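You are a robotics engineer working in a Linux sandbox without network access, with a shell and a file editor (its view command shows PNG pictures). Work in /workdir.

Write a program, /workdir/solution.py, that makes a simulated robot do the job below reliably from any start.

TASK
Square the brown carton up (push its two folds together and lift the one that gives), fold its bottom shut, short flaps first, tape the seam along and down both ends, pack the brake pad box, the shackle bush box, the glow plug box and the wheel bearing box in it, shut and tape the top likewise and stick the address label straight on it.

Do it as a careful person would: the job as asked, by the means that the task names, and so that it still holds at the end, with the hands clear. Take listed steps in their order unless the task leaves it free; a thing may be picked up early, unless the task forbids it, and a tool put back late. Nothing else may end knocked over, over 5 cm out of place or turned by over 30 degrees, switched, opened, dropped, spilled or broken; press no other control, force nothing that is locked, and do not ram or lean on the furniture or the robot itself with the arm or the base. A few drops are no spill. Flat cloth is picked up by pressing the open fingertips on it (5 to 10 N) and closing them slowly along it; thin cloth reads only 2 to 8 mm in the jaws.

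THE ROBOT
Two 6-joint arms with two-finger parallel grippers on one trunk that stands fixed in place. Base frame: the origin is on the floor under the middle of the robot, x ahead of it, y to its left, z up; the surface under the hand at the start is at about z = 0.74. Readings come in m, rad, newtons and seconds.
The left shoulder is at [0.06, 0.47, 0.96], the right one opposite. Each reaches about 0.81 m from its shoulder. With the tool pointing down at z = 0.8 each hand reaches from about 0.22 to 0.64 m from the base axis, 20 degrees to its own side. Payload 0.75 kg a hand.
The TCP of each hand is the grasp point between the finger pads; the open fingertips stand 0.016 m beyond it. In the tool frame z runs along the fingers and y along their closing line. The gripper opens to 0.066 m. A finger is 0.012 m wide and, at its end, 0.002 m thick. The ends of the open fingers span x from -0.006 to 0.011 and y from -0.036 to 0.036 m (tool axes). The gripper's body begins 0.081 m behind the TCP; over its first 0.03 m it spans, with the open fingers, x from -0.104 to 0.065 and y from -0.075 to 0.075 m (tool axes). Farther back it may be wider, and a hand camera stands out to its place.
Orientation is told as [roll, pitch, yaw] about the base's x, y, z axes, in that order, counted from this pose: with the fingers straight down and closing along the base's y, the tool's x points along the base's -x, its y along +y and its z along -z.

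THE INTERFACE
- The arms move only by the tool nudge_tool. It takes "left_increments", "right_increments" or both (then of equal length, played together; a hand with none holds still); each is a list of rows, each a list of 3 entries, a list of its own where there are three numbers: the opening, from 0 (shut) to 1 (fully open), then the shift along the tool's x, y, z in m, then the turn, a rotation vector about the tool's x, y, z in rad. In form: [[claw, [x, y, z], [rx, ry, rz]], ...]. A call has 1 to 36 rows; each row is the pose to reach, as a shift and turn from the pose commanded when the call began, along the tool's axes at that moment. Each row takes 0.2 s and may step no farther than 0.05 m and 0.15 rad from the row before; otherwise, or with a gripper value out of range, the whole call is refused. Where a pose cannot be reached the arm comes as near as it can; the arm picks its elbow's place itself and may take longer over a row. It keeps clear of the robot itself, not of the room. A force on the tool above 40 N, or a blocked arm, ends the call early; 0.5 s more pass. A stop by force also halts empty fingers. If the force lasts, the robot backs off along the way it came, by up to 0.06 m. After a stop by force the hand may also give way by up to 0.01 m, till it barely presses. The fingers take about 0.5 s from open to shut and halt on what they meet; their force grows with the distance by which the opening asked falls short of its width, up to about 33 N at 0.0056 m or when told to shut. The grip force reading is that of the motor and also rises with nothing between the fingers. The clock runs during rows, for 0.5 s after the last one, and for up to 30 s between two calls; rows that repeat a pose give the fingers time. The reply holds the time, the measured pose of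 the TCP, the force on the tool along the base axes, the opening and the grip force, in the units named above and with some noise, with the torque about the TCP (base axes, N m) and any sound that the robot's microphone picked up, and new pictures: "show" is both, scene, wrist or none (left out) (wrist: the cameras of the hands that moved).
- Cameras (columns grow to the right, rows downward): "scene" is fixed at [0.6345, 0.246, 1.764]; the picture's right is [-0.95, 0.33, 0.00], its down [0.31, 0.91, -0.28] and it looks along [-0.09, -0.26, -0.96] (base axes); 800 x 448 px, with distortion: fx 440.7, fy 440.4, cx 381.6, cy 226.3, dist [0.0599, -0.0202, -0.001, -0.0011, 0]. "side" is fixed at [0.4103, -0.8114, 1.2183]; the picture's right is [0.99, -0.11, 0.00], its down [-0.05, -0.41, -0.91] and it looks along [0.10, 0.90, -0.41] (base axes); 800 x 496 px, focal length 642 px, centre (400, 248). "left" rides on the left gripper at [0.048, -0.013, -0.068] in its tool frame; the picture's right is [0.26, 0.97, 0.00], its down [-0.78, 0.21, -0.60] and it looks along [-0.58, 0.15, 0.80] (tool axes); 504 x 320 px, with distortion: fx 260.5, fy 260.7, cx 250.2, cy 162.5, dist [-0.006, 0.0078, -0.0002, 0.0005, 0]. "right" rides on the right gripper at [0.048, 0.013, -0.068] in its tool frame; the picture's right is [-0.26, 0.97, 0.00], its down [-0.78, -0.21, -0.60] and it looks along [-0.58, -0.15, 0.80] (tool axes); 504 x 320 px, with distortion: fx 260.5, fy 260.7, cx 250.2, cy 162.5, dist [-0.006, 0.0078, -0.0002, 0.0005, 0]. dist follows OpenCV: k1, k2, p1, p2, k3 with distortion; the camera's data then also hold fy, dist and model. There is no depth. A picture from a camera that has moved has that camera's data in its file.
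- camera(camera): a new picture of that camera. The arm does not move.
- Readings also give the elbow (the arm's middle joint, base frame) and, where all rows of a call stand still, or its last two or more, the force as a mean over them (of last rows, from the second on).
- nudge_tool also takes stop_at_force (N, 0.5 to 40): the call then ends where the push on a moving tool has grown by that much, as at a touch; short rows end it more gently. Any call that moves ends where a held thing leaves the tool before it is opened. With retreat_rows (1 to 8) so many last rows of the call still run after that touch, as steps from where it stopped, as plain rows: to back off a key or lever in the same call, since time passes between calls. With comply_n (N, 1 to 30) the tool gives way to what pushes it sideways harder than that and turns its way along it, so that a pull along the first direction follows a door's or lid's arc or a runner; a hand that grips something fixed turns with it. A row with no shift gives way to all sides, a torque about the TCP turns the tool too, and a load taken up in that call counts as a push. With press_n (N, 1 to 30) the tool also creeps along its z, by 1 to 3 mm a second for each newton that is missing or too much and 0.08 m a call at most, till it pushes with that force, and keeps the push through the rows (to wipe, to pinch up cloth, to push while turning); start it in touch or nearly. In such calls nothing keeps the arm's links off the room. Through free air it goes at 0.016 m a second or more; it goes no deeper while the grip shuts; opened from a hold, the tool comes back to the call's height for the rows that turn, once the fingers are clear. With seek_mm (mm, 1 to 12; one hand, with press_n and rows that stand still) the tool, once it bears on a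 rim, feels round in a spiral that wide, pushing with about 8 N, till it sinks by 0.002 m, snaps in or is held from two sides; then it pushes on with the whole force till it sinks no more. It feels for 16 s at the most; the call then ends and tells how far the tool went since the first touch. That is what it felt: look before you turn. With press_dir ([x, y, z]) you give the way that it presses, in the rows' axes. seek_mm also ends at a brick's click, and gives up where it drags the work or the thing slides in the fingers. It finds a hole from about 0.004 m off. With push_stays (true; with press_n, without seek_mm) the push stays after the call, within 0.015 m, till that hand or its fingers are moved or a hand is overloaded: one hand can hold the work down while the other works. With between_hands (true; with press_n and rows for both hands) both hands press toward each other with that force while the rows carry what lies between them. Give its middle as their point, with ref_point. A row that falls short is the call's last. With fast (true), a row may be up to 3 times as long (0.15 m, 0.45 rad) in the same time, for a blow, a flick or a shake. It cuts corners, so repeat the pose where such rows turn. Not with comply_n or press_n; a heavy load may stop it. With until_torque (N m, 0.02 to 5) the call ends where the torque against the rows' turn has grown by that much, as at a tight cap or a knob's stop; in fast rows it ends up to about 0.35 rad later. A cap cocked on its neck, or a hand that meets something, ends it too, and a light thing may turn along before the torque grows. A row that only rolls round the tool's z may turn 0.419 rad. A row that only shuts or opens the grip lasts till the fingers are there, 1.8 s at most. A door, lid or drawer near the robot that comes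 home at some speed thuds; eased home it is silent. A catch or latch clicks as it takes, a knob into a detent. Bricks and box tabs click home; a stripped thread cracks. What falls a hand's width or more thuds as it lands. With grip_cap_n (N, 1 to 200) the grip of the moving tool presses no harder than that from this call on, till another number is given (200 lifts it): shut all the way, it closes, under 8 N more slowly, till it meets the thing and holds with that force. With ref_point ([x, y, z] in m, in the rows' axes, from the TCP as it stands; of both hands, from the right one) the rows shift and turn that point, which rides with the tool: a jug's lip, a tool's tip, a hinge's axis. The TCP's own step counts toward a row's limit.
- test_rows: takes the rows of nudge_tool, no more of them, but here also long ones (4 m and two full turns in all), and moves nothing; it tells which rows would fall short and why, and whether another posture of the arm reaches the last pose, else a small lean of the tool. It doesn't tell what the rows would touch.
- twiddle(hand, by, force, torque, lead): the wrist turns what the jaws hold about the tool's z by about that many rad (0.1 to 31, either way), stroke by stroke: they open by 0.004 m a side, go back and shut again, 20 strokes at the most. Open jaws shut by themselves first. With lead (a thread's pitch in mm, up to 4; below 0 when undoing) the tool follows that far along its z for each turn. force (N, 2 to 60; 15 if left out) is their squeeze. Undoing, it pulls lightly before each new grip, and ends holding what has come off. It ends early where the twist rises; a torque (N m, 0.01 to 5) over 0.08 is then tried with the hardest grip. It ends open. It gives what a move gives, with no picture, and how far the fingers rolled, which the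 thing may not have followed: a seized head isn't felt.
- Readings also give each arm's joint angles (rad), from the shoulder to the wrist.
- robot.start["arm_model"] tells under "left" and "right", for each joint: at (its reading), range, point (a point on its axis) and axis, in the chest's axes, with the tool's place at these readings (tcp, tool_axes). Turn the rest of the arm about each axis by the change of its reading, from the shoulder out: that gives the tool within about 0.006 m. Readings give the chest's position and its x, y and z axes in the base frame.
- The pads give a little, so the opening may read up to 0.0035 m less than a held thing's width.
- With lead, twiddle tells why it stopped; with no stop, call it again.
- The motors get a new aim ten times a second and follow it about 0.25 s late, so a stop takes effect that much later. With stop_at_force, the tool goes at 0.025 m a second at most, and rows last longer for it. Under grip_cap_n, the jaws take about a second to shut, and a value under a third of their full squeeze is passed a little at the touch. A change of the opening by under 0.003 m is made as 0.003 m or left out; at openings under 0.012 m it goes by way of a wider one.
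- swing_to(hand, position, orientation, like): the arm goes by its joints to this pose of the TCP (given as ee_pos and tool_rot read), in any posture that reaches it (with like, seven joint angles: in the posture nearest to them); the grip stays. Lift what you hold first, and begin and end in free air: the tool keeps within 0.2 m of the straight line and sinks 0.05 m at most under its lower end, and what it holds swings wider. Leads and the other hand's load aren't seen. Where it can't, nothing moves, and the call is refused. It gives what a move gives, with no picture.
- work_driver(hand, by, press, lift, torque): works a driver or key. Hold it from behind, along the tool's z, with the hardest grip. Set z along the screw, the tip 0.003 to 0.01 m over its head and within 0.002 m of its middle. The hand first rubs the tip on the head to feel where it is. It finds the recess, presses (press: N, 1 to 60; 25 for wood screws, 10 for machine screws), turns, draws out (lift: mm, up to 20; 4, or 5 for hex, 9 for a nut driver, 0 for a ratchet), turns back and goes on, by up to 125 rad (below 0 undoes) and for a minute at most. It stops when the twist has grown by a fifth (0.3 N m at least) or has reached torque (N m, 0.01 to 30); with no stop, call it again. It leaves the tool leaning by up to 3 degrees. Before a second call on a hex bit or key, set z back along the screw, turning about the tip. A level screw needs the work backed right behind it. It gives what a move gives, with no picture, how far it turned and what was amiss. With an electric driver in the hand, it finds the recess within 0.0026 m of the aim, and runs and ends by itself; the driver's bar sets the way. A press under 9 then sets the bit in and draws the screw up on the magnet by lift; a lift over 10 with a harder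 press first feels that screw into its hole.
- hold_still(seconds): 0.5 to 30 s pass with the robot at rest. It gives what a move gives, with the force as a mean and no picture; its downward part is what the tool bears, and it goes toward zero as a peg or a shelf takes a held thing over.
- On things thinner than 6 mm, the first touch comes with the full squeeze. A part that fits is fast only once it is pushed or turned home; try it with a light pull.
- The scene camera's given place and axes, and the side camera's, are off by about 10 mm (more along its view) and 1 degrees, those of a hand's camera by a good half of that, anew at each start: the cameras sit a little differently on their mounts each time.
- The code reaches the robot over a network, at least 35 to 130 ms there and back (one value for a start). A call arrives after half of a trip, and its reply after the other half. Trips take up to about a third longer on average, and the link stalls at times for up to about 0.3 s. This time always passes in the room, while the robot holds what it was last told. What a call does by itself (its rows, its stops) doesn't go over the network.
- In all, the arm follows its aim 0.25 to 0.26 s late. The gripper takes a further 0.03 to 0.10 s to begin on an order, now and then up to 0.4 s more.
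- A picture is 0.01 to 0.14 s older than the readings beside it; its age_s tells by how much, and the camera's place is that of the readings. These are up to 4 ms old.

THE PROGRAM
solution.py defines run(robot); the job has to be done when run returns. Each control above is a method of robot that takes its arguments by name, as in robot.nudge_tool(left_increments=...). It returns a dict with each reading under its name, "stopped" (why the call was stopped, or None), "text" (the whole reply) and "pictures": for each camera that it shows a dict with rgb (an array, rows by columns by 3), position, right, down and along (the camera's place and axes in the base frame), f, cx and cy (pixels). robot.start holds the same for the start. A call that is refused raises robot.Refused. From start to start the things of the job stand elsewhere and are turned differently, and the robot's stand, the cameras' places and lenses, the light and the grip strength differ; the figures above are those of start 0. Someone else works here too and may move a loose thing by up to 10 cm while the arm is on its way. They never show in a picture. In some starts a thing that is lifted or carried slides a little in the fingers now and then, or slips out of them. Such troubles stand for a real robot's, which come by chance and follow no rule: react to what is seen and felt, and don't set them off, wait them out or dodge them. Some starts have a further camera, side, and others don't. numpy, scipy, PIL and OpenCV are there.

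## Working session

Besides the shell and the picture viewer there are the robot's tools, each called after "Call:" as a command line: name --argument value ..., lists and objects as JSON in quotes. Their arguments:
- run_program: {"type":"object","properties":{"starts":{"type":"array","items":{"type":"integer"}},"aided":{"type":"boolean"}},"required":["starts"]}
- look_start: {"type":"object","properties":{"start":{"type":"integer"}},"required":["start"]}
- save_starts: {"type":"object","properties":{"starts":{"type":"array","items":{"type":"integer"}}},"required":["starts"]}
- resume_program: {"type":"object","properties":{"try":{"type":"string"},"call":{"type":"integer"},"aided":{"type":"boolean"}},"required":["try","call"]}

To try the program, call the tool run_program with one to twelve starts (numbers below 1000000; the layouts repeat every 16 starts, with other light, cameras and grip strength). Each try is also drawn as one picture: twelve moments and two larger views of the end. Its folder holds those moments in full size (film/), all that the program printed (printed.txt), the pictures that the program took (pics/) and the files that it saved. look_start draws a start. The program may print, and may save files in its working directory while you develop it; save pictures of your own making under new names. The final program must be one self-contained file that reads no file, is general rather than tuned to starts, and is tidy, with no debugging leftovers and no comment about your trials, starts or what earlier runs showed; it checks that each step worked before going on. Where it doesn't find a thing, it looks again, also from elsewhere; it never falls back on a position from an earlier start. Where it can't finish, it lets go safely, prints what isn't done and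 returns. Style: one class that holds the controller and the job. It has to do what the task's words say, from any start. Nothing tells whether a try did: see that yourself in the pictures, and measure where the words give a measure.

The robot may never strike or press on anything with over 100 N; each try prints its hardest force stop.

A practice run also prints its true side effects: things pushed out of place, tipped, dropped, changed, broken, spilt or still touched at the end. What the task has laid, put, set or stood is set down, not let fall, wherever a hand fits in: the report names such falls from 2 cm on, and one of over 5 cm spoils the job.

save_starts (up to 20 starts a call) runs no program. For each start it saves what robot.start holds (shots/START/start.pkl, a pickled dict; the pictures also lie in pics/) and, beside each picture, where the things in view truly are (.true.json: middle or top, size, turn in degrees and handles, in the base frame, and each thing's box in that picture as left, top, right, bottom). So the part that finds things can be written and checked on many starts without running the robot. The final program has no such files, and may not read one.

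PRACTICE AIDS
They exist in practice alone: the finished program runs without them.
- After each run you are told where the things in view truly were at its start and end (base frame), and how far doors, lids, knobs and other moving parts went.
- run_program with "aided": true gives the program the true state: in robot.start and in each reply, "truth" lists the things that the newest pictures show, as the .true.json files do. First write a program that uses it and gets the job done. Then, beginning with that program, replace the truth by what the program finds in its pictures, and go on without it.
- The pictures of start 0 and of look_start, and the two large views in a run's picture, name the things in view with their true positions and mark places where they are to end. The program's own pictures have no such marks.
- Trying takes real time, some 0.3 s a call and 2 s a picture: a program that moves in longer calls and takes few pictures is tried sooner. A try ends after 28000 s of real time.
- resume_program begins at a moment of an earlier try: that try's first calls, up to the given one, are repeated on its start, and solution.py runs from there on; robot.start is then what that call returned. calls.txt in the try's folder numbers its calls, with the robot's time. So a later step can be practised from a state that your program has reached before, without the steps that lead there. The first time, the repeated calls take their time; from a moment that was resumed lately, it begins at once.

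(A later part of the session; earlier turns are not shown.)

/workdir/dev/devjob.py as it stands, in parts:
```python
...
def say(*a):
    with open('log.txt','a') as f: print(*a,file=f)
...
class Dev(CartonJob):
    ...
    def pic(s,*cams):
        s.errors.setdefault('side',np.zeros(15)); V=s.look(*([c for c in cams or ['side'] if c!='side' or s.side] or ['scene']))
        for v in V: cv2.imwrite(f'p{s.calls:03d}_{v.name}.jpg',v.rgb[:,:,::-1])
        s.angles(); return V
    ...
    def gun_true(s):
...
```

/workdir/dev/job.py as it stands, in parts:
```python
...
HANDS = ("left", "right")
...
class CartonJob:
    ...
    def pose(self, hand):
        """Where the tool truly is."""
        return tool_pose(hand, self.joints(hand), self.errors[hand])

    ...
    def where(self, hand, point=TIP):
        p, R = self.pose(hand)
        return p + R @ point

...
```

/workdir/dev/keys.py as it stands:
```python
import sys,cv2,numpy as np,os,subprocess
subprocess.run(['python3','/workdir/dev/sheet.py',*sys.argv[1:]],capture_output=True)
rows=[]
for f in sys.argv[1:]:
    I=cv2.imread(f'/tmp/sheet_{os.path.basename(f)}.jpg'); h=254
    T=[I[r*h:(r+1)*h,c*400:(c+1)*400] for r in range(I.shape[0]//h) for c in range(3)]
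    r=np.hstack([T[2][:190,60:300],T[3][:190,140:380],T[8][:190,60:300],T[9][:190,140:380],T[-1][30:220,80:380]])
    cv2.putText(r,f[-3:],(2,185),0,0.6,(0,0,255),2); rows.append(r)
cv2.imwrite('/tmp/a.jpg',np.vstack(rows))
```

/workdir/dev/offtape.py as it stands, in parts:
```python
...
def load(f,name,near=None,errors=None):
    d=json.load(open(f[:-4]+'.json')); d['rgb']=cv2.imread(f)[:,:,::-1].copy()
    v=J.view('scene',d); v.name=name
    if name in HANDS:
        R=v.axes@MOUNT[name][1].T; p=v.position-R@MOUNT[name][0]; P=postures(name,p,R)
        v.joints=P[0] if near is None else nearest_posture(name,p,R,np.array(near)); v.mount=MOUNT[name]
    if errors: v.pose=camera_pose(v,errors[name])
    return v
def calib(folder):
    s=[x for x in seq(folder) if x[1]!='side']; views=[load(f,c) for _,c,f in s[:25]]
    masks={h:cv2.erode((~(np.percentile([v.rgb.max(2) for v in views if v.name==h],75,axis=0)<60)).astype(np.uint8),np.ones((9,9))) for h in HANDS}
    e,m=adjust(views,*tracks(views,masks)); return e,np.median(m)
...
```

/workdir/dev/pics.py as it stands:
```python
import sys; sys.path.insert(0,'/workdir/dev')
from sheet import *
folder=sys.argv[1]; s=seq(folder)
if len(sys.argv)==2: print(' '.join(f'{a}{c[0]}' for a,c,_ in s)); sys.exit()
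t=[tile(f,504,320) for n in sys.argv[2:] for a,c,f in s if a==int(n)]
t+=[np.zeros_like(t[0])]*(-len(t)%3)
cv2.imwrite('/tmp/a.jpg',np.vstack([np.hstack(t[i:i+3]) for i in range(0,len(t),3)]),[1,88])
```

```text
start 147: the program ran to its end; ended at 1087 s after 507 calls; force stops 0; side effects: none; picture: runs/142_start147/film.png
truly, at the start (base frame, m): brown carton middle [0.374, -0.037, 0.742], turned -79.0 degrees; brake pad box middle [0.333, 0.178, 0.759], turned -92.0 degrees; brown carton inside top [0.33, -0.045, 0.818], turned -79.0 degrees; shackle bush box middle [0.56, 0.306, 0.76], turned 6.0 degrees; glow plug box middle [0.422, 0.184, 0.752], turned -77.0 degrees; wheel bearing box middle [0.589, 0.129, 0.751], turned -116.0 degrees; address label middle [0.334, 0.323, 0.815], turned -87.0 degrees; brown carton left wall middle [0.367, -0.002, 0.748], turned to 2.0 degrees (shut 90.0, open 0.0); brown carton front bottom flap middle [0.287, -0.054, 0.742], turned to 0.0 degrees (shut 90.0, open 0.0); brown carton left bottom flap middle [0.284, -0.019, 0.748], turned to 0.0 degrees (shut 90.0, open 0.0); brown carton back wall middle [0.403, -0.184, 0.751], turned to 178.0 degrees (shut 90.0, open 0.0); brown carton back bottom flap middle [0.316, -0.201, 0.751], turned to 0.0 degrees (shut 90.0, open 0.0); brown carton left top flap middle [0.45, 0.015, 0.748], turned to 0.0 degrees (shut 90.0, open 0.0); brown carton front top flap middle [0.461, -0.019, 0.742], turned to 0.0 degrees (shut 90.0, open 0.0); brown carton back top flap middle [0.49, -0.166, 0.751], turned to 0.0 degrees (shut 90.0, open 0.0); label feeder middle [0.36, 0.324, 0.777], turned -87.0 degrees
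truly, at the end (base frame, m): brown carton middle [0.375, -0.214, 0.792], turned 164.0 degrees; brake pad box middle [0.37, -0.135, 0.765], turned -104.0 degrees; brown carton inside top [0.396, -0.14, 0.748], turned 164.0 degrees; shackle bush box middle [0.422, -0.15, 0.766], turned 76.0 degrees; glow plug box middle [0.399, -0.143, 0.796], turned 76.0 degrees; wheel bearing box middle [0.395, -0.141, 0.819], turned -105.0 degrees; address label middle [0.403, -0.106, 0.845], turned -106.0 degrees; brown carton front top flap middle [0.386, -0.177, 0.843], turned to 90.1 degrees (shut 90.0, open 0.0); brown carton back top flap middle [0.402, -0.101, 0.843], turned to 90.3 degrees (shut 90.0, open 0.0); red tape gun middle [0.458, -0.385, 0.769], turned -1.0 degrees; seventeen millimetre socket middle [0.317, -0.479, 0.76], turned -90.0 degrees; brown carton right top flap middle [0.323, -0.118, 0.839], turned to 90.0 degrees (shut 90.0, open 0.0); brown carton back wall middle [0.413, -0.065, 0.792], turned to 91.9 degrees (shut 90.0, open 0.0); brown carton left top flap middle [0.465, -0.16, 0.839], turned to 90.0 degrees (shut 90.0, open 0.0); fifteen millimetre socket middle [0.317, -0.535, 0.76], turned -90.0 degrees; label feeder middle [0.36, 0.324, 0.777], turned -87.0 degrees
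truly, parts that move: brown carton left wall turns from 90 (shut) to 0 (open) degrees: 2 at the start, 2 to 135 on the way, 88.1 at the end; brown carton front bottom flap turns from 90 (shut) to 0 (open) degrees: 0 at the start, 0 to 90.3 on the way, 90 at the end; brown carton left bottom flap turns from 90 (shut) to 0 (open) degrees: 0 at the start, 0 to 163.8 on the way, 89.7 at the end; brown carton back wall turns from 90 (shut) to 0 (open) degrees: 178 at the start, 45 to 178 on the way, 91.9 at the end; brown carton back bottom flap turns from 90 (shut) to 0 (open) degrees: 0 at the start, -2.4 to 90.3 on the way, 90 at the end; brown carton left top flap turns from 90 (shut) to 0 (open) degrees: 0 at the start, -8.7 to 158.7 on the way, 90 at the end; brown carton front top flap turns from 90 (shut) to 0 (open) degrees: 0 at the start, -104.5 to 90.3 on the way, 90.1 at the end; brown carton back top flap turns from 90 (shut) to 0 (open) degrees: 0 at the start, -105.5 to 90.4 on the way, 90.3 at the end
The carton is packed, taped and labelled.

start 148: the program ran to its end; ended at 1102 s after 530 calls; force stops 0; side effects: none; picture: runs/142_start148/film.png
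truly, at the start (base frame, m): brown carton middle [0.402, -0.183, 0.742], turned -82.0 degrees; brake pad box middle [0.326, 0.013, 0.759], turned -175.0 degrees; brown carton inside top [0.358, -0.189, 0.818], turned -82.0 degrees; shackle bush box middle [0.609, -0.052, 0.76], turned -112.0 degrees; glow plug box middle [0.492, 0.014, 0.752], turned -80.0 degrees; wheel bearing box middle [0.518, 0.124, 0.751], turned -15.0 degrees; address label middle [0.339, 0.163, 0.815], turned -92.0 degrees; label feeder middle [0.365, 0.162, 0.777], turned -92.0 degrees; brown carton back wall middle [0.423, -0.331, 0.751], turned to 178.0 degrees (shut 90.0, open 0.0); brown carton left wall middle [0.397, -0.148, 0.748], turned to 2.0 degrees (shut 90.0, open 0.0); brown carton back bottom flap middle [0.336, -0.344, 0.751], turned to 0.0 degrees (shut 90.0, open 0.0); brown carton left bottom flap middle [0.313, -0.16, 0.748], turned to 0.0 degrees (shut 90.0, open 0.0); brown carton right wall middle [0.428, -0.366, 0.744], turned to 2.0 degrees (shut 90.0, open 0.0); brown carton right bottom flap middle [0.344, -0.378, 0.744], turned to -0.0 degrees (shut 90.0, open 0.0); brown carton left top flap middle [0.481, -0.136, 0.748], turned to 0.0 degrees (shut 90.0, open 0.0); brown carton back top flap middle [0.511, -0.319, 0.751], turned to 0.0 degrees (shut 90.0, open 0.0)
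truly, at the end (base frame, m): brown carton middle [0.369, -0.236, 0.792], turned 167.0 degrees; brake pad box middle [0.364, -0.163, 0.765], turned -104.0 degrees; brown carton inside top [0.386, -0.162, 0.748], turned 167.0 degrees; shackle bush box middle [0.417, -0.169, 0.766], turned -105.0 degrees; glow plug box middle [0.392, -0.165, 0.796], turned -105.0 degrees; wheel bearing box middle [0.39, -0.165, 0.819], turned -105.0 degrees; address label middle [0.394, -0.128, 0.845], turned -104.0 degrees; label feeder middle [0.365, 0.162, 0.777], turned -92.0 degrees; brown carton front top flap middle [0.377, -0.199, 0.843], turned to 90.2 degrees (shut 90.0, open 0.0); brown carton left top flap middle [0.461, -0.177, 0.839], turned to 90.0 degrees (shut 90.0, open 0.0); brown carton back top flap middle [0.4, -0.125, 0.843], turned to 90.3 degrees (shut 90.0, open 0.0); red tape gun middle [0.459, -0.531, 0.769], turned 2.0 degrees; brown carton right top flap middle [0.316, -0.147, 0.839], turned to 90.0 degrees (shut 90.0, open 0.0); brown carton back wall middle [0.408, -0.088, 0.792], turned to 88.1 degrees (shut 90.0, open 0.0); brown carton left wall middle [0.497, -0.187, 0.792], turned to 91.9 degrees (shut 90.0, open 0.0); seventeen millimetre socket middle [0.317, -0.629, 0.76], turned -90.0 degrees
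truly, parts that move: brown carton back wall turns from 90 (shut) to 0 (open) degrees: 178 at the start, 45 to 178 on the way, 88.1 at the end; brown carton left wall turns from 90 (shut) to 0 (open) degrees: 2 at the start, 2 to 135 on the way, 91.9 at the end; brown carton back bottom flap turns from 90 (shut) to 0 (open) degrees: 0 at the start, -1.5 to 90.3 on the way, 90 at the end; brown carton left bottom flap turns from 90 (shut) to 0 (open) degrees: 0 at the start, 0 to 163.2 on the way, 89.7 at the end; brown carton right wall turns from 90 (shut) to 0 (open) degrees: 2 at the start, 2 to 135 on the way, 91.9 at the end; brown carton right bottom flap turns from 90 (shut) to 0 (open) degrees: -0 at the start, -0 to 172 on the way, 89.7 at the end; brown carton left top flap turns from 90 (shut) to 0 (open) degrees: 0 at the start, -1.5 to 159.2 on the way, 90 at the end; brown carton back top flap turns from 90 (shut) to 0 (open) degrees: 0 at the start, -105.7 to 90.3 on the way, 90.3 at the end
The carton is packed, taped and labelled.

start 149: the program ran to its end; ended at 1080 s after 523 calls; force stops 0; side effects: none; picture: runs/142_start149/film.png
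truly, at the start (base frame, m): brown carton middle [0.382, -0.092, 0.742], turned -74.0 degrees; brake pad box middle [0.365, 0.124, 0.759], turned 99.0 degrees; brown carton inside top [0.339, -0.104, 0.818], turned -74.0 degrees; shackle bush box middle [0.538, 0.132, 0.76], turned -28.0 degrees; glow plug box middle [0.633, 0.224, 0.752], turned -169.0 degrees; wheel bearing box middle [0.31, 0.248, 0.751], turned -165.0 degrees; address label middle [0.43, 0.26, 0.815], turned -78.0 degrees; label feeder middle [0.455, 0.266, 0.777], turned -78.0 degrees; brown carton left bottom flap middle [0.291, -0.081, 0.748], turned to 0.0 degrees (shut 90.0, open 0.0); brown carton front bottom flap middle [0.296, -0.116, 0.742], turned to 0.0 degrees (shut 90.0, open 0.0); brown carton left wall middle [0.372, -0.058, 0.748], turned to 2.0 degrees (shut 90.0, open 0.0); brown carton back bottom flap middle [0.337, -0.26, 0.751], turned to 0.0 degrees (shut 90.0, open 0.0); brown carton back wall middle [0.422, -0.236, 0.751], turned to 178.0 degrees (shut 90.0, open 0.0); brown carton left top flap middle [0.454, -0.035, 0.748], turned to 0.0 degrees (shut 90.0, open 0.0); brown carton front top flap middle [0.467, -0.068, 0.742], turned to 0.0 degrees (shut 90.0, open 0.0); brown carton back top flap middle [0.508, -0.213, 0.751], turned to 0.0 degrees (shut 90.0, open 0.0)
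truly, at the end (base frame, m): brown carton middle [0.371, -0.212, 0.792], turned 164.0 degrees; brake pad box middle [0.366, -0.133, 0.765], turned -105.0 degrees; brown carton inside top [0.393, -0.138, 0.748], turned 164.0 degrees; shackle bush box middle [0.417, -0.146, 0.766], turned 76.0 degrees; glow plug box middle [0.392, -0.136, 0.796], turned 76.0 degrees; wheel bearing box middle [0.39, -0.139, 0.819], turned 166.0 degrees; address label middle [0.399, -0.104, 0.845], turned -106.0 degrees; brown carton back top flap middle [0.399, -0.1, 0.843], turned to 90.3 degrees (shut 90.0, open 0.0); brown carton front top flap middle [0.382, -0.175, 0.843], turned to 90.2 degrees (shut 90.0, open 0.0); red tape gun middle [0.46, -0.438, 0.769], turned -7.0 degrees; label feeder middle [0.455, 0.266, 0.777], turned -78.0 degrees; brown carton right top flap middle [0.32, -0.116, 0.839], turned to 90.0 degrees (shut 90.0, open 0.0); brown carton back wall middle [0.41, -0.063, 0.792], turned to 91.7 degrees (shut 90.0, open 0.0); seventeen millimetre socket middle [0.317, -0.529, 0.76], turned -90.0 degrees; brown carton left top flap middle [0.461, -0.159, 0.839], turned to 90.0 degrees (shut 90.0, open 0.0); fifteen millimetre socket middle [0.317, -0.585, 0.76], turned -90.0 degrees
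truly, parts that move: brown carton left bottom flap turns from 90 (shut) to 0 (open) degrees: 0 at the start, 0 to 162.4 on the way, 89.7 at the end; brown carton front bottom flap turns from 90 (shut) to 0 (open) degrees: 0 at the start, 0 to 90.3 on the way, 90 at the end; brown carton left wall turns from 90 (shut) to 0 (open) degrees: 2 at the start, 2 to 135 on the way, 88.3 at the end; brown carton back bottom flap turns from 90 (shut) to 0 (open) degrees: 0 at the start, -2.3 to 90.3 on the way, 90 at the end; brown carton back wall turns from 90 (shut) to 0 (open) degrees: 178 at the start, 45 to 178 on the way, 91.7 at the end; brown carton left top flap turns from 90 (shut) to 0 (open) degrees: 0 at the start, -0.7 to 158.1 on the way, 90 at the end; brown carton front top flap turns from 90 (shut) to 0 (open) degrees: 0 at the start, -104.3 to 90.3 on the way, 90.2 at the end; brown carton back top flap turns from 90 (shut) to 0 (open) degrees: 0 at the start, -104.2 to 90.3 on the way, 90.3 at the end
pack the brake pad box: the brake pad box is not where it was
The carton is packed, taped and labelled.

start 156: the program ran to its end; ended at 1130 s after 514 calls; force stops 0; side effects: none; picture: runs/142_start156/film.png
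truly, at the start (base frame, m): brown carton middle [0.455, -0.025, 0.742], turned -90.0 degrees; brake pad box middle [0.33, 0.177, 0.759], turned -94.0 degrees; brown carton inside top [0.41, -0.025, 0.818], turned -90.0 degrees; shackle bush box middle [0.678, 0.224, 0.76], turned 68.0 degrees; glow plug box middle [0.415, 0.177, 0.752], turned -91.0 degrees; wheel bearing box middle [0.542, 0.268, 0.751], turned 94.0 degrees; address label middle [0.39, 0.317, 0.815], turned -90.0 degrees; label feeder middle [0.416, 0.317, 0.777], turned -90.0 degrees; brown carton back bottom flap middle [0.366, -0.175, 0.751], turned to 0.0 degrees (shut 90.0, open 0.0); brown carton front bottom flap middle [0.366, -0.025, 0.742], turned to 0.0 degrees (shut 90.0, open 0.0); brown carton left bottom flap middle [0.37, 0.01, 0.748], turned to 0.0 degrees (shut 90.0, open 0.0); brown carton right bottom flap middle [0.37, -0.21, 0.744], turned to -0.0 degrees (shut 90.0, open 0.0); brown carton back wall middle [0.455, -0.175, 0.751], turned to 178.0 degrees (shut 90.0, open 0.0); brown carton left wall middle [0.455, 0.01, 0.748], turned to 2.0 degrees (shut 90.0, open 0.0); brown carton right wall middle [0.455, -0.21, 0.744], turned to 2.0 degrees (shut 90.0, open 0.0); brown carton back top flap middle [0.544, -0.175, 0.751], turned to 0.0 degrees (shut 90.0, open 0.0)
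truly, at the end (base frame, m): brown carton middle [0.364, -0.216, 0.792], turned 164.0 degrees; brake pad box middle [0.356, -0.152, 0.765], turned -106.0 degrees; brown carton inside top [0.385, -0.142, 0.748], turned 164.0 degrees; shackle bush box middle [0.41, -0.15, 0.766], turned 74.0 degrees; glow plug box middle [0.385, -0.143, 0.796], turned 74.0 degrees; wheel bearing box middle [0.381, -0.146, 0.819], turned 76.0 degrees; address label middle [0.393, -0.108, 0.845], turned -107.0 degrees; brown carton front top flap middle [0.374, -0.179, 0.843], turned to 90.2 degrees (shut 90.0, open 0.0); brown carton back top flap middle [0.395, -0.105, 0.843], turned to 90.3 degrees (shut 90.0, open 0.0); red tape gun middle [0.459, -0.386, 0.769], turned -1.0 degrees; seventeen millimetre socket middle [0.317, -0.479, 0.76], turned -90.0 degrees; brown carton left top flap middle [0.455, -0.162, 0.839], turned to 90.0 degrees (shut 90.0, open 0.0); brown carton right top flap middle [0.314, -0.122, 0.839], turned to 90.0 degrees (shut 90.0, open 0.0); fifteen millimetre socket middle [0.317, -0.535, 0.76], turned -90.0 degrees; brown carton back wall middle [0.405, -0.068, 0.792], turned to 90.2 degrees (shut 90.0, open 0.0); label feeder middle [0.416, 0.317, 0.777], turned -90.0 degrees
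truly, parts that move: brown carton back bottom flap turns from 90 (shut) to 0 (open) degrees: 0 at the start, -1.9 to 90.4 on the way, 90 at the end; brown carton front bottom flap turns from 90 (shut) to 0 (open) degrees: 0 at the start, 0 to 90.4 on the way, 90 at the end; brown carton left bottom flap turns from 90 (shut) to 0 (open) degrees: 0 at the start, 0 to 148.8 on the way, 89.7 at the end; brown carton right bottom flap turns from 90 (shut) to 0 (open) degrees: -0 at the start, -0 to 162.5 on the way, 89.7 at the end; brown carton back wall turns from 90 (shut) to 0 (open) degrees: 178 at the start, 45 to 178 on the way, 90.2 at the end; brown carton left wall turns from 90 (shut) to 0 (open) degrees: 2 at the start, 2 to 135 on the way, 89.8 at the end; brown carton right wall turns from 90 (shut) to 0 (open) degrees: 2 at the start, 2 to 135 on the way, 89.8 at the end; brown carton back top flap turns from 90 (shut) to 0 (open) degrees: 0 at the start, -102.7 to 90.3 on the way, 90.3 at the end
pack the brake pad box: the brake pad box is not in the jaws
The carton is packed, taped and labelled.

start 157: the program ran to its end; ended at 1069 s after 519 calls; force stops 0; side effects: none; picture: runs/142_start157/film.png
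truly, at the start (base frame, m): brown carton middle [0.384, -0.105, 0.742], turned -81.0 degrees; brake pad box middle [0.354, 0.115, 0.759], turned 11.0 degrees; brown carton inside top [0.34, -0.112, 0.818], turned -81.0 degrees; shackle bush box middle [0.56, 0.237, 0.76], turned -19.0 degrees; glow plug box middle [0.675, 0.184, 0.752], turned -95.0 degrees; wheel bearing box middle [0.476, 0.106, 0.751], turned -146.0 degrees; address label middle [0.328, 0.272, 0.815], turned -111.0 degrees; label feeder middle [0.352, 0.263, 0.777], turned -111.0 degrees; brown carton left bottom flap middle [0.295, -0.084, 0.748], turned to 0.0 degrees (shut 90.0, open 0.0); brown carton front bottom flap middle [0.296, -0.119, 0.742], turned to 0.0 degrees (shut 90.0, open 0.0); brown carton left wall middle [0.379, -0.071, 0.748], turned to 2.0 degrees (shut 90.0, open 0.0); brown carton left top flap middle [0.463, -0.058, 0.748], turned to 0.0 degrees (shut 90.0, open 0.0); brown carton back bottom flap middle [0.319, -0.267, 0.751], turned to 0.0 degrees (shut 90.0, open 0.0); brown carton front top flap middle [0.472, -0.092, 0.742], turned to 0.0 degrees (shut 90.0, open 0.0); brown carton back wall middle [0.407, -0.254, 0.751], turned to 178.0 degrees (shut 90.0, open 0.0); brown carton right bottom flap middle [0.329, -0.301, 0.744], turned to -0.0 degrees (shut 90.0, open 0.0)
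truly, at the end (base frame, m): brown carton middle [0.368, -0.215, 0.792], turned 164.0 degrees; brake pad box middle [0.362, -0.135, 0.765], turned 75.0 degrees; brown carton inside top [0.39, -0.141, 0.748], turned 164.0 degrees; shackle bush box middle [0.415, -0.146, 0.766], turned 75.0 degrees; glow plug box middle [0.388, -0.139, 0.796], turned -105.0 degrees; wheel bearing box middle [0.387, -0.14, 0.819], turned -106.0 degrees; address label middle [0.396, -0.107, 0.845], turned -106.0 degrees; brown carton front top flap middle [0.379, -0.178, 0.843], turned to 90.2 degrees (shut 90.0, open 0.0); label feeder middle [0.352, 0.263, 0.777], turned -111.0 degrees; brown carton back top flap middle [0.398, -0.103, 0.843], turned to 90.3 degrees (shut 90.0, open 0.0); red tape gun middle [0.462, -0.44, 0.769], turned -6.0 degrees; brown carton right top flap middle [0.318, -0.119, 0.839], turned to 90.0 degrees (shut 90.0, open 0.0); seventeen millimetre socket middle [0.317, -0.529, 0.76], turned -90.0 degrees; brown carton back wall middle [0.408, -0.066, 0.792], turned to 91.3 degrees (shut 90.0, open 0.0); brown carton left top flap middle [0.459, -0.162, 0.839], turned to 90.0 degrees (shut 90.0, open 0.0); fifteen millimetre socket middle [0.317, -0.585, 0.76], turned -90.0 degrees
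truly, parts that move: brown carton left bottom flap turns from 90 (shut) to 0 (open) degrees: 0 at the start, 0 to 158.1 on the way, 89.7 at the end; brown carton front bottom flap turns from 90 (shut) to 0 (open) degrees: 0 at the start, 0 to 90.3 on the way, 90 at the end; brown carton left wall turns from 90 (shut) to 0 (open) degrees: 2 at the start, 2 to 135 on the way, 88.7 at the end; brown carton left top flap turns from 90 (shut) to 0 (open) degrees: 0 at the start, 0 to 159.3 on the way, 90 at the end; brown carton back bottom flap turns from 90 (shut) to 0 (open) degrees: 0 at the start, -2 to 90.3 on the way, 90 at the end; brown carton front top flap turns from 90 (shut) to 0 (open) degrees: 0 at the start, -104.1 to 90.3 on the way, 90.2 at the end; brown carton back wall turns from 90 (shut) to 0 (open) degrees: 178 at the start, 45 to 178 on the way, 91.3 at the end; brown carton right bottom flap turns from 90 (shut) to 0 (open) degrees: -0 at the start, -0 to 164.8 on the way, 89.7 at the end
pack the shackle bush box: the shackle bush box is not in the jaws
The carton is packed, taped and labelled.

start 158: the program ran to its end; ended at 1064 s after 518 calls; force stops 0; side effects: none; picture: runs/142_start158/film.png
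truly, at the start (base frame, m): brown carton middle [0.47, -0.059, 0.742], turned -86.0 degrees; brake pad box middle [0.408, 0.119, 0.759], turned -162.0 degrees; brown carton inside top [0.425, -0.062, 0.818], turned -86.0 degrees; shackle bush box middle [0.544, 0.29, 0.76], turned 110.0 degrees; glow plug box middle [0.61, 0.189, 0.752], turned 166.0 degrees; wheel bearing box middle [0.556, 0.106, 0.751], turned -83.0 degrees; address label middle [0.362, 0.27, 0.815], turned -79.0 degrees; brown carton left bottom flap middle [0.383, -0.029, 0.748], turned to 0.0 degrees (shut 90.0, open 0.0); brown carton front bottom flap middle [0.381, -0.064, 0.742], turned to 0.0 degrees (shut 90.0, open 0.0); brown carton back bottom flap middle [0.391, -0.214, 0.751], turned to 0.0 degrees (shut 90.0, open 0.0); label feeder middle [0.388, 0.276, 0.777], turned -79.0 degrees; brown carton left wall middle [0.467, -0.024, 0.748], turned to 2.0 degrees (shut 90.0, open 0.0); brown carton right bottom flap middle [0.397, -0.249, 0.744], turned to -0.0 degrees (shut 90.0, open 0.0); brown carton back wall middle [0.479, -0.208, 0.751], turned to 178.0 degrees (shut 90.0, open 0.0); brown carton right wall middle [0.481, -0.244, 0.744], turned to 2.0 degrees (shut 90.0, open 0.0); brown carton left top flap middle [0.552, -0.018, 0.748], turned to 0.0 degrees (shut 90.0, open 0.0)
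truly, at the end (base frame, m): brown carton middle [0.373, -0.215, 0.792], turned 163.0 degrees; brake pad box middle [0.368, -0.134, 0.765], turned -105.0 degrees; brown carton inside top [0.395, -0.141, 0.748], turned 163.0 degrees; shackle bush box middle [0.421, -0.147, 0.766], turned -106.0 degrees; glow plug box middle [0.398, -0.139, 0.796], turned 74.0 degrees; wheel bearing box middle [0.393, -0.14, 0.819], turned -107.0 degrees; address label middle [0.402, -0.108, 0.845], turned -107.0 degrees; brown carton front top flap middle [0.384, -0.178, 0.843], turned to 90.2 degrees (shut 90.0, open 0.0); brown carton back top flap middle [0.403, -0.103, 0.843], turned to 90.3 degrees (shut 90.0, open 0.0); red tape gun middle [0.457, -0.439, 0.769], turned -7.0 degrees; label feeder middle [0.388, 0.276, 0.777], turned -79.0 degrees; brown carton left top flap middle [0.464, -0.162, 0.839], turned to 90.0 degrees (shut 90.0, open 0.0); brown carton right top flap middle [0.323, -0.119, 0.839], turned to 90.0 degrees (shut 90.0, open 0.0); brown carton back wall middle [0.414, -0.067, 0.792], turned to 91.0 degrees (shut 90.0, open 0.0); seventeen millimetre socket middle [0.317, -0.529, 0.76], turned -90.0 degrees; fifteen millimetre socket middle [0.317, -0.585, 0.76], turned -90.0 degrees
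truly, parts that move: brown carton left bottom flap turns from 90 (shut) to 0 (open) degrees: 0 at the start, 0 to 157.1 on the way, 89.7 at the end; brown carton front bottom flap turns from 90 (shut) to 0 (open) degrees: 0 at the start, 0 to 90.4 on the way, 90 at the end; brown carton back bottom flap turns from 90 (shut) to 0 (open) degrees: 0 at the start, -2.1 to 90.3 on the way, 90 at the end; brown carton left wall turns from 90 (shut) to 0 (open) degrees: 2 at the start, 2 to 135 on the way, 89 at the end; brown carton right bottom flap turns from 90 (shut) to 0 (open) degrees: -0 at the start, -0 to 165.6 on the way, 89.7 at the end; brown carton back wall turns from 90 (shut) to 0 (open) degrees: 178 at the start, 45 to 178 on the way, 91 at the end; brown carton right wall turns from 90 (shut) to 0 (open) degrees: 2 at the start, 2 to 135 on the way, 89 at the end; brown carton left top flap turns from 90 (shut) to 0 (open) degrees: 0 at the start, 0 to 157.6 on the way, 90 at the end
pack the glow plug box: the glow plug box is not in the jaws
The carton is packed, taped and labelled.

start 159: the program ran to its end; ended at 1100 s after 513 calls; force stops 0; side effects: none; picture: runs/142_start159/film.png
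truly, at the start (base frame, m): brown carton middle [0.405, -0.125, 0.742], turned -90.0 degrees; brake pad box middle [0.296, 0.049, 0.759], turned 74.0 degrees; brown carton inside top [0.36, -0.125, 0.818], turned -90.0 degrees; shackle bush box middle [0.527, 0.168, 0.76], turned -37.0 degrees; glow plug box middle [0.577, 0.08, 0.752], turned -12.0 degrees; wheel bearing box middle [0.436, 0.042, 0.751], turned -44.0 degrees; address label middle [0.34, 0.217, 0.815], turned -90.0 degrees; label feeder middle [0.366, 0.217, 0.777], turned -90.0 degrees; brown carton front bottom flap middle [0.316, -0.125, 0.742], turned to 0.0 degrees (shut 90.0, open 0.0); brown carton left bottom flap middle [0.32, -0.09, 0.748], turned to 0.0 degrees (shut 90.0, open 0.0); brown carton back bottom flap middle [0.316, -0.275, 0.751], turned to 0.0 degrees (shut 90.0, open 0.0); brown carton left wall middle [0.405, -0.09, 0.748], turned to 2.0 degrees (shut 90.0, open 0.0); brown carton back wall middle [0.405, -0.275, 0.751], turned to 178.0 degrees (shut 90.0, open 0.0); brown carton right bottom flap middle [0.32, -0.31, 0.744], turned to -0.0 degrees (shut 90.0, open 0.0); brown carton right wall middle [0.405, -0.31, 0.744], turned to 2.0 degrees (shut 90.0, open 0.0); brown carton left top flap middle [0.49, -0.09, 0.748], turned to 0.0 degrees (shut 90.0, open 0.0)
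truly, at the end (base frame, m): brown carton middle [0.361, -0.208, 0.792], turned 164.0 degrees; brake pad box middle [0.357, -0.129, 0.765], turned 75.0 degrees; brown carton inside top [0.382, -0.134, 0.748], turned 164.0 degrees; shackle bush box middle [0.406, -0.142, 0.766], turned 75.0 degrees; glow plug box middle [0.384, -0.134, 0.796], turned -105.0 degrees; wheel bearing box middle [0.379, -0.139, 0.819], turned -16.0 degrees; address label middle [0.39, -0.102, 0.845], turned -105.0 degrees; label feeder middle [0.366, 0.217, 0.777], turned -90.0 degrees; brown carton back top flap middle [0.391, -0.097, 0.843], turned to 90.3 degrees (shut 90.0, open 0.0); brown carton front top flap middle [0.371, -0.171, 0.843], turned to 90.1 degrees (shut 90.0, open 0.0); red tape gun middle [0.408, -0.478, 0.769], turned 3.0 degrees; brown carton right top flap middle [0.31, -0.113, 0.839], turned to 90.0 degrees (shut 90.0, open 0.0); brown carton back wall middle [0.401, -0.06, 0.792], turned to 90.9 degrees (shut 90.0, open 0.0); brown carton left top flap middle [0.452, -0.155, 0.839], turned to 90.0 degrees (shut 90.0, open 0.0); seventeen millimetre socket middle [0.267, -0.579, 0.76], turned -90.0 degrees; brown carton right wall middle [0.274, -0.103, 0.792], turned to 89.1 degrees (shut 90.0, open 0.0)
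truly, parts that move: brown carton front bottom flap turns from 90 (shut) to 0 (open) degrees: 0 at the start, 0 to 90.3 on the way, 90 at the end; brown carton left bottom flap turns from 90 (shut) to 0 (open) degrees: 0 at the start, 0 to 166 on the way, 89.7 at the end; brown carton back bottom flap turns from 90 (shut) to 0 (open) degrees: 0 at the start, -2.9 to 90.3 on the way, 90 at the end; brown carton left wall turns from 90 (shut) to 0 (open) degrees: 2 at the start, 2 to 135 on the way, 89.1 at the end; brown carton back wall turns from 90 (shut) to 0 (open) degrees: 178 at the start, 45 to 178 on the way, 90.9 at the end; brown carton right bottom flap turns from 90 (shut) to 0 (open) degrees: -0 at the start, -0 to 165 on the way, 89.7 at the end; brown carton right wall turns from 90 (shut) to 0 (open) degrees: 2 at the start, 2 to 135 on the way, 89.1 at the end; brown carton left top flap turns from 90 (shut) to 0 (open) degrees: 0 at the start, -0.9 to 157.8 on the way, 90 at the end
pack the wheel bearing box: a move ended early: stopped in row 7 (left hand): the held thing left the tool; the commanded pose is now the measured one
The carton is packed, taped and labelled.
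```

```bash
cd /workdir; python3 dev/keys.py runs/142_start14[4-8]; cp /tmp/a.jpg /tmp/k1.jpg; python3 dev/keys.py runs/142_start149 runs/142_start15[6-9]; cp /tmp/a.jpg /tmp/k2.jpg; for n in 156 157 158; do echo $n; python3 dev/pics.py runs/142_start$n | tr ' ' '\n' | awk '{n=$0+0; if(n>270&&n<440) printf "%s ",$0} END{print ""}'; done
```

```text
156
274l 275r 276s 278r 279s 284l 285r 286s 290l 300l 301r 302s 304l 305r 306s 311r 323l 324r 325s 328l 342r 352l 353r 354s 357l 372r 382l 383r 384s 387l 400r 410l 411r 412s 415r 416s 422l 423r 424s 426r 427s 436r 437s 
157
272l 273r 274s 276r 277s 282l 283r 284s 287l 301r 311l 312r 313s 316l 330r 338l 339r 340s 343r 353l 354r 355s 359l 373r 383l 384r 385s 388l 402r 412l 413r 414s 417r 418s 424l 425r 426s 428r 429s 438r 439s 
158
274l 275r 276s 278r 279s 284l 285r 286s 289l 303r 313l 314r 315s 318l 332r 342l 343r 344s 347l 355l 356r 357s 360l 372r 383l 384r 385s 389l 403r 413l 414r 415s 418r 419s 425l 426r 427s 429r 430s 439r 
```

View /tmp/k1.jpg

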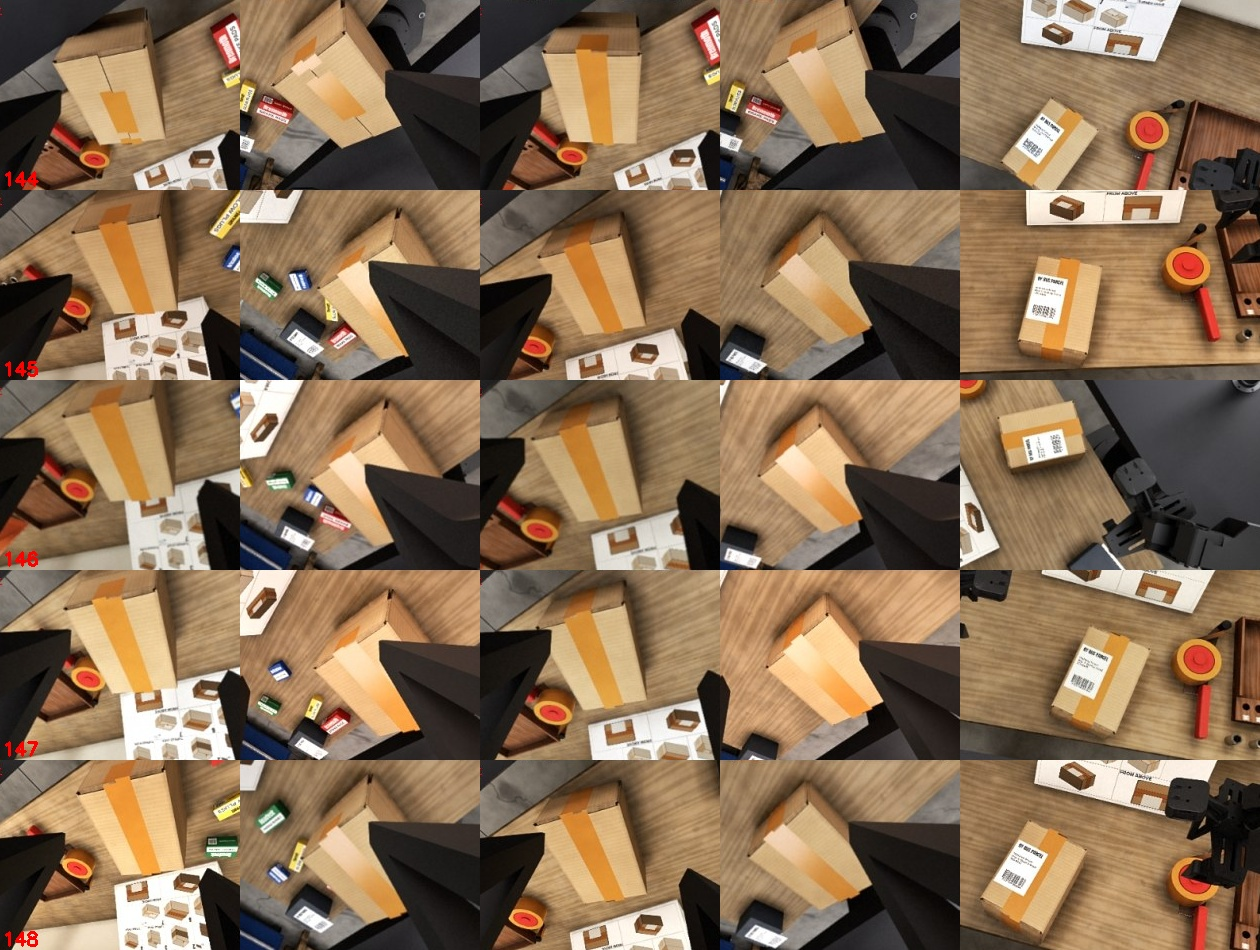

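View /tmp/k2.jpg

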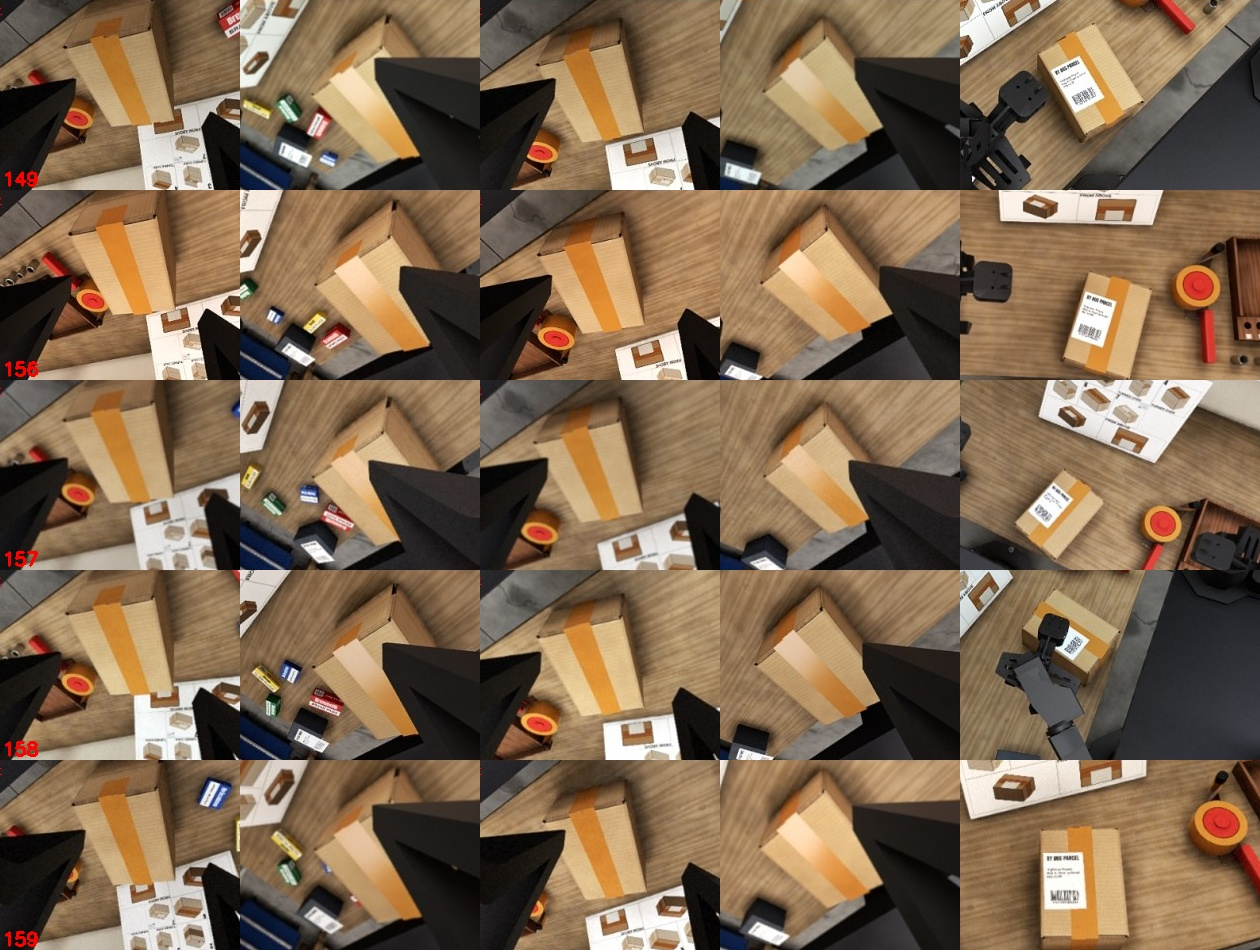

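```bash
cd /workdir; python3 dev/pics.py runs/142_start144 | tr ' ' '\n' | awk '{n=$0+0; if(n>150&&n<330||n>540) printf "%s ",$0} END{print ""}'; sed -n 160,300p runs/142_start144/calls.txt | grep -v camera | awk '{printf "%s %s %s| ", $1,$2,substr($4,1,1)}'
```

```text
156l 157r 158s 161l 162r 163s 170l 171r 172s 174l 175r 176s 178r 179s 189l 191l 230l 231r 232s 234l 235r 236s 238l 239r 240s 243l 244r 245s 251l 252r 253s 255l 256r 257s 259r 260s 269l 272l 308l 309r 310s 312l 313r 314s 316l 317r 318s 321l 322r 323s 547l 549l 585l 586r 587s 589l 590r 591s 593l 594r 595s 597l 598r 599s 601l 602s 608s 620l 621r 622s 
160 317.1 n| 161 319.6 n| 162 322.6 n| 164 329.3 n| 166 334.4 n| 167 336.8 n| 168 342.4 n| 169 345.1 n| 170 346.5 n| 171 350.5 n| 172 351.7 n| 173 353.1 n| 174 355.5 n| 175 359.3 n| 176 360.8 n| 177 362.4 n| 178 367.6 n| 179 371.6 n| 180 374.0 n| 181 381.8 n| 182 382.6 n| 183 385.1 n| 184 388.2 n| 185 389.6 n| 186 392.2 n| 187 394.0 n| 188 398.1 n| 189 400.9 n| 190 405.5 n| 191 407.3 n| 192 408.7 n| 193 413.1 n| 194 414.7 n| 195 416.0 n| 196 417.6 n| 197 423.3 n| 198 424.3 n| 202 430.0 n| 206 433.9 n| 210 440.9 n| 211 442.5 n| 215 446.2 n| 216 450.4 n| 217 452.0 n| 218 457.4 n| 219 459.2 n| 223 462.6 n| 227 466.0 n| 230 468.6 n| 231 471.8 n| 232 475.6 n| 233 476.8 n| 234 478.5 n| 235 483.7 n| 236 486.3 n| 237 489.3 n| 239 496.0 n| 241 501.1 n| 242 503.6 n| 243 508.5 n| 244 511.3 n| 245 512.7 n| 246 516.7 n| 247 517.9 n| 248 519.2 n| 249 521.6 n| 250 525.4 n| 251 527.0 n| 252 528.4 n| 253 536.2 n| 254 542.0 n| 255 544.4 n| 256 552.2 n| 257 553.0 n| 258 555.5 n| 259 558.5 n| 260 559.9 n| 261 562.5 n| 262 564.3 n| 263 568.5 n| 264 571.3 n| 265 578.7 n| 266 580.5 n| 267 581.9 n| 268 586.2 n| 269 589.1 n| 270 590.5 n| 271 592.0 n| 272 597.6 n| 276 602.3 n| 280 606.4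 n| 284 614.1 n| 285 616.2 n| 289 619.8 n| 290 624.7 n| 291 627.7 n| 292 629.7 n| 293 637.5 n| 294 641.7 n| 295 645.3 n| 296 646.3 n| 297 647.3 n| 298 648.0 n| 299 649.0 n| 300 652.0 n| 
```

```bash
cd /workdir; python3 dev/pics.py runs/142_start144 172 189 191 230 232 234 253 310 312 313 589 590; ls runs/142_start144/film
```

```text
00_0s.png
01_119s.png
02_241s.png
03_443s.png
04_598s.png
05_691s.png
06_891s.png
07_983s.png
08_1025s.png
09_1167s.png
10_1190s.png
11_1256s.png
```

View /tmp/a.jpg

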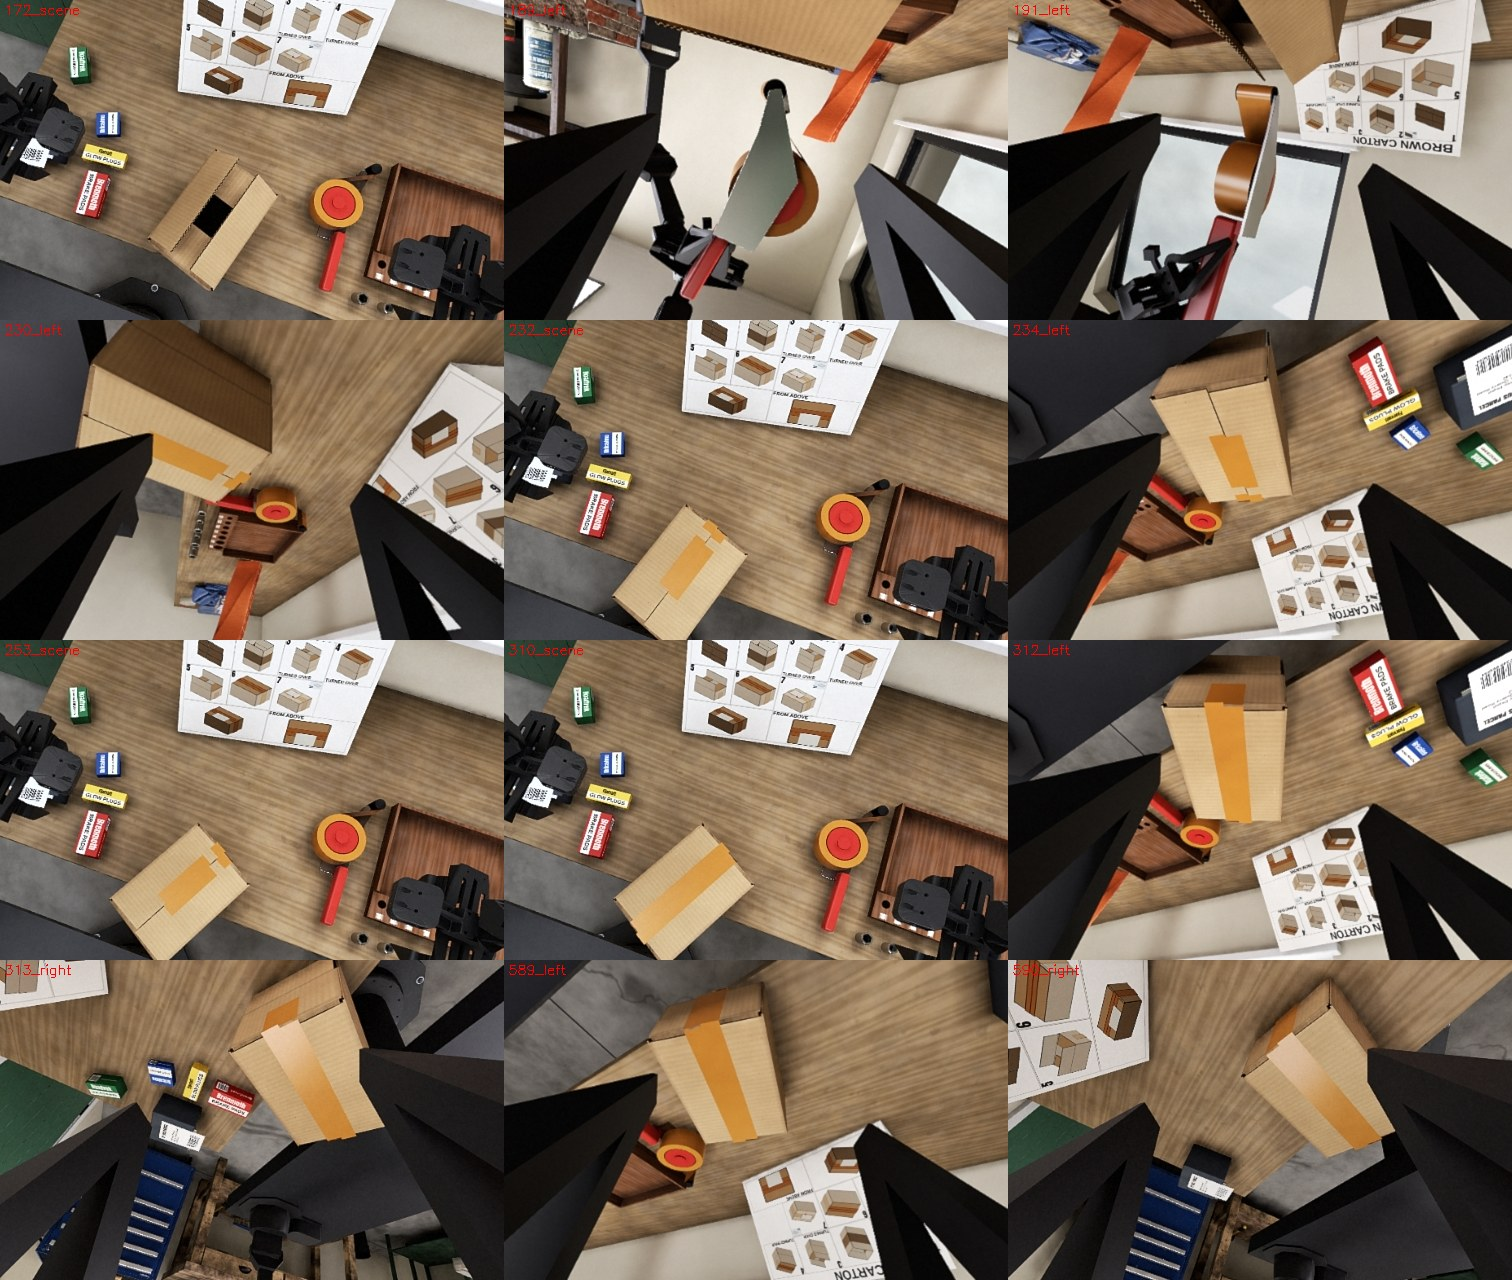

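```bash
cd /workdir; cat > /tmp/c.py <<'P'
import sys,pickle; sys.path.insert(0,'/workdir/dev')
from offtape import *
e,m=calib('/workdir/runs/142_start144'); print(m,{h:np.degrees(e[h][:6]).round(1) for h in HANDS}); pickle.dump(e,open('/workdir/dev/e144.pkl','wb'))
P
python3 /tmp/c.py; cat > solution.py <<'P'
import sys; sys.path.insert(0,'/workdir/dev')
from devjob import *
def run(robot):
    j=Dev(robot)
    try:
        j.errors=pickle.load(open('/workdir/dev/e144.pkl','rb'))
        say(robot.start['text'][:1500])
        j.pic('scene','side','left','right'); j.gun_true(); say('left tip',j.where('left'),'right',j.pose('right')[0])
    except Exception as e: say('CRASHED',traceback.format_exc())
P
cp solution.py dev/sol_probe.py
```

```text
0.29846753809132553 {'left': array([ 0.5,  0.1,  0.3, -1.7,  1. ,  1.7]), 'right': array([ 0.7,  0.3,  0.2, -2.4, -1. ,  0.6])}
```

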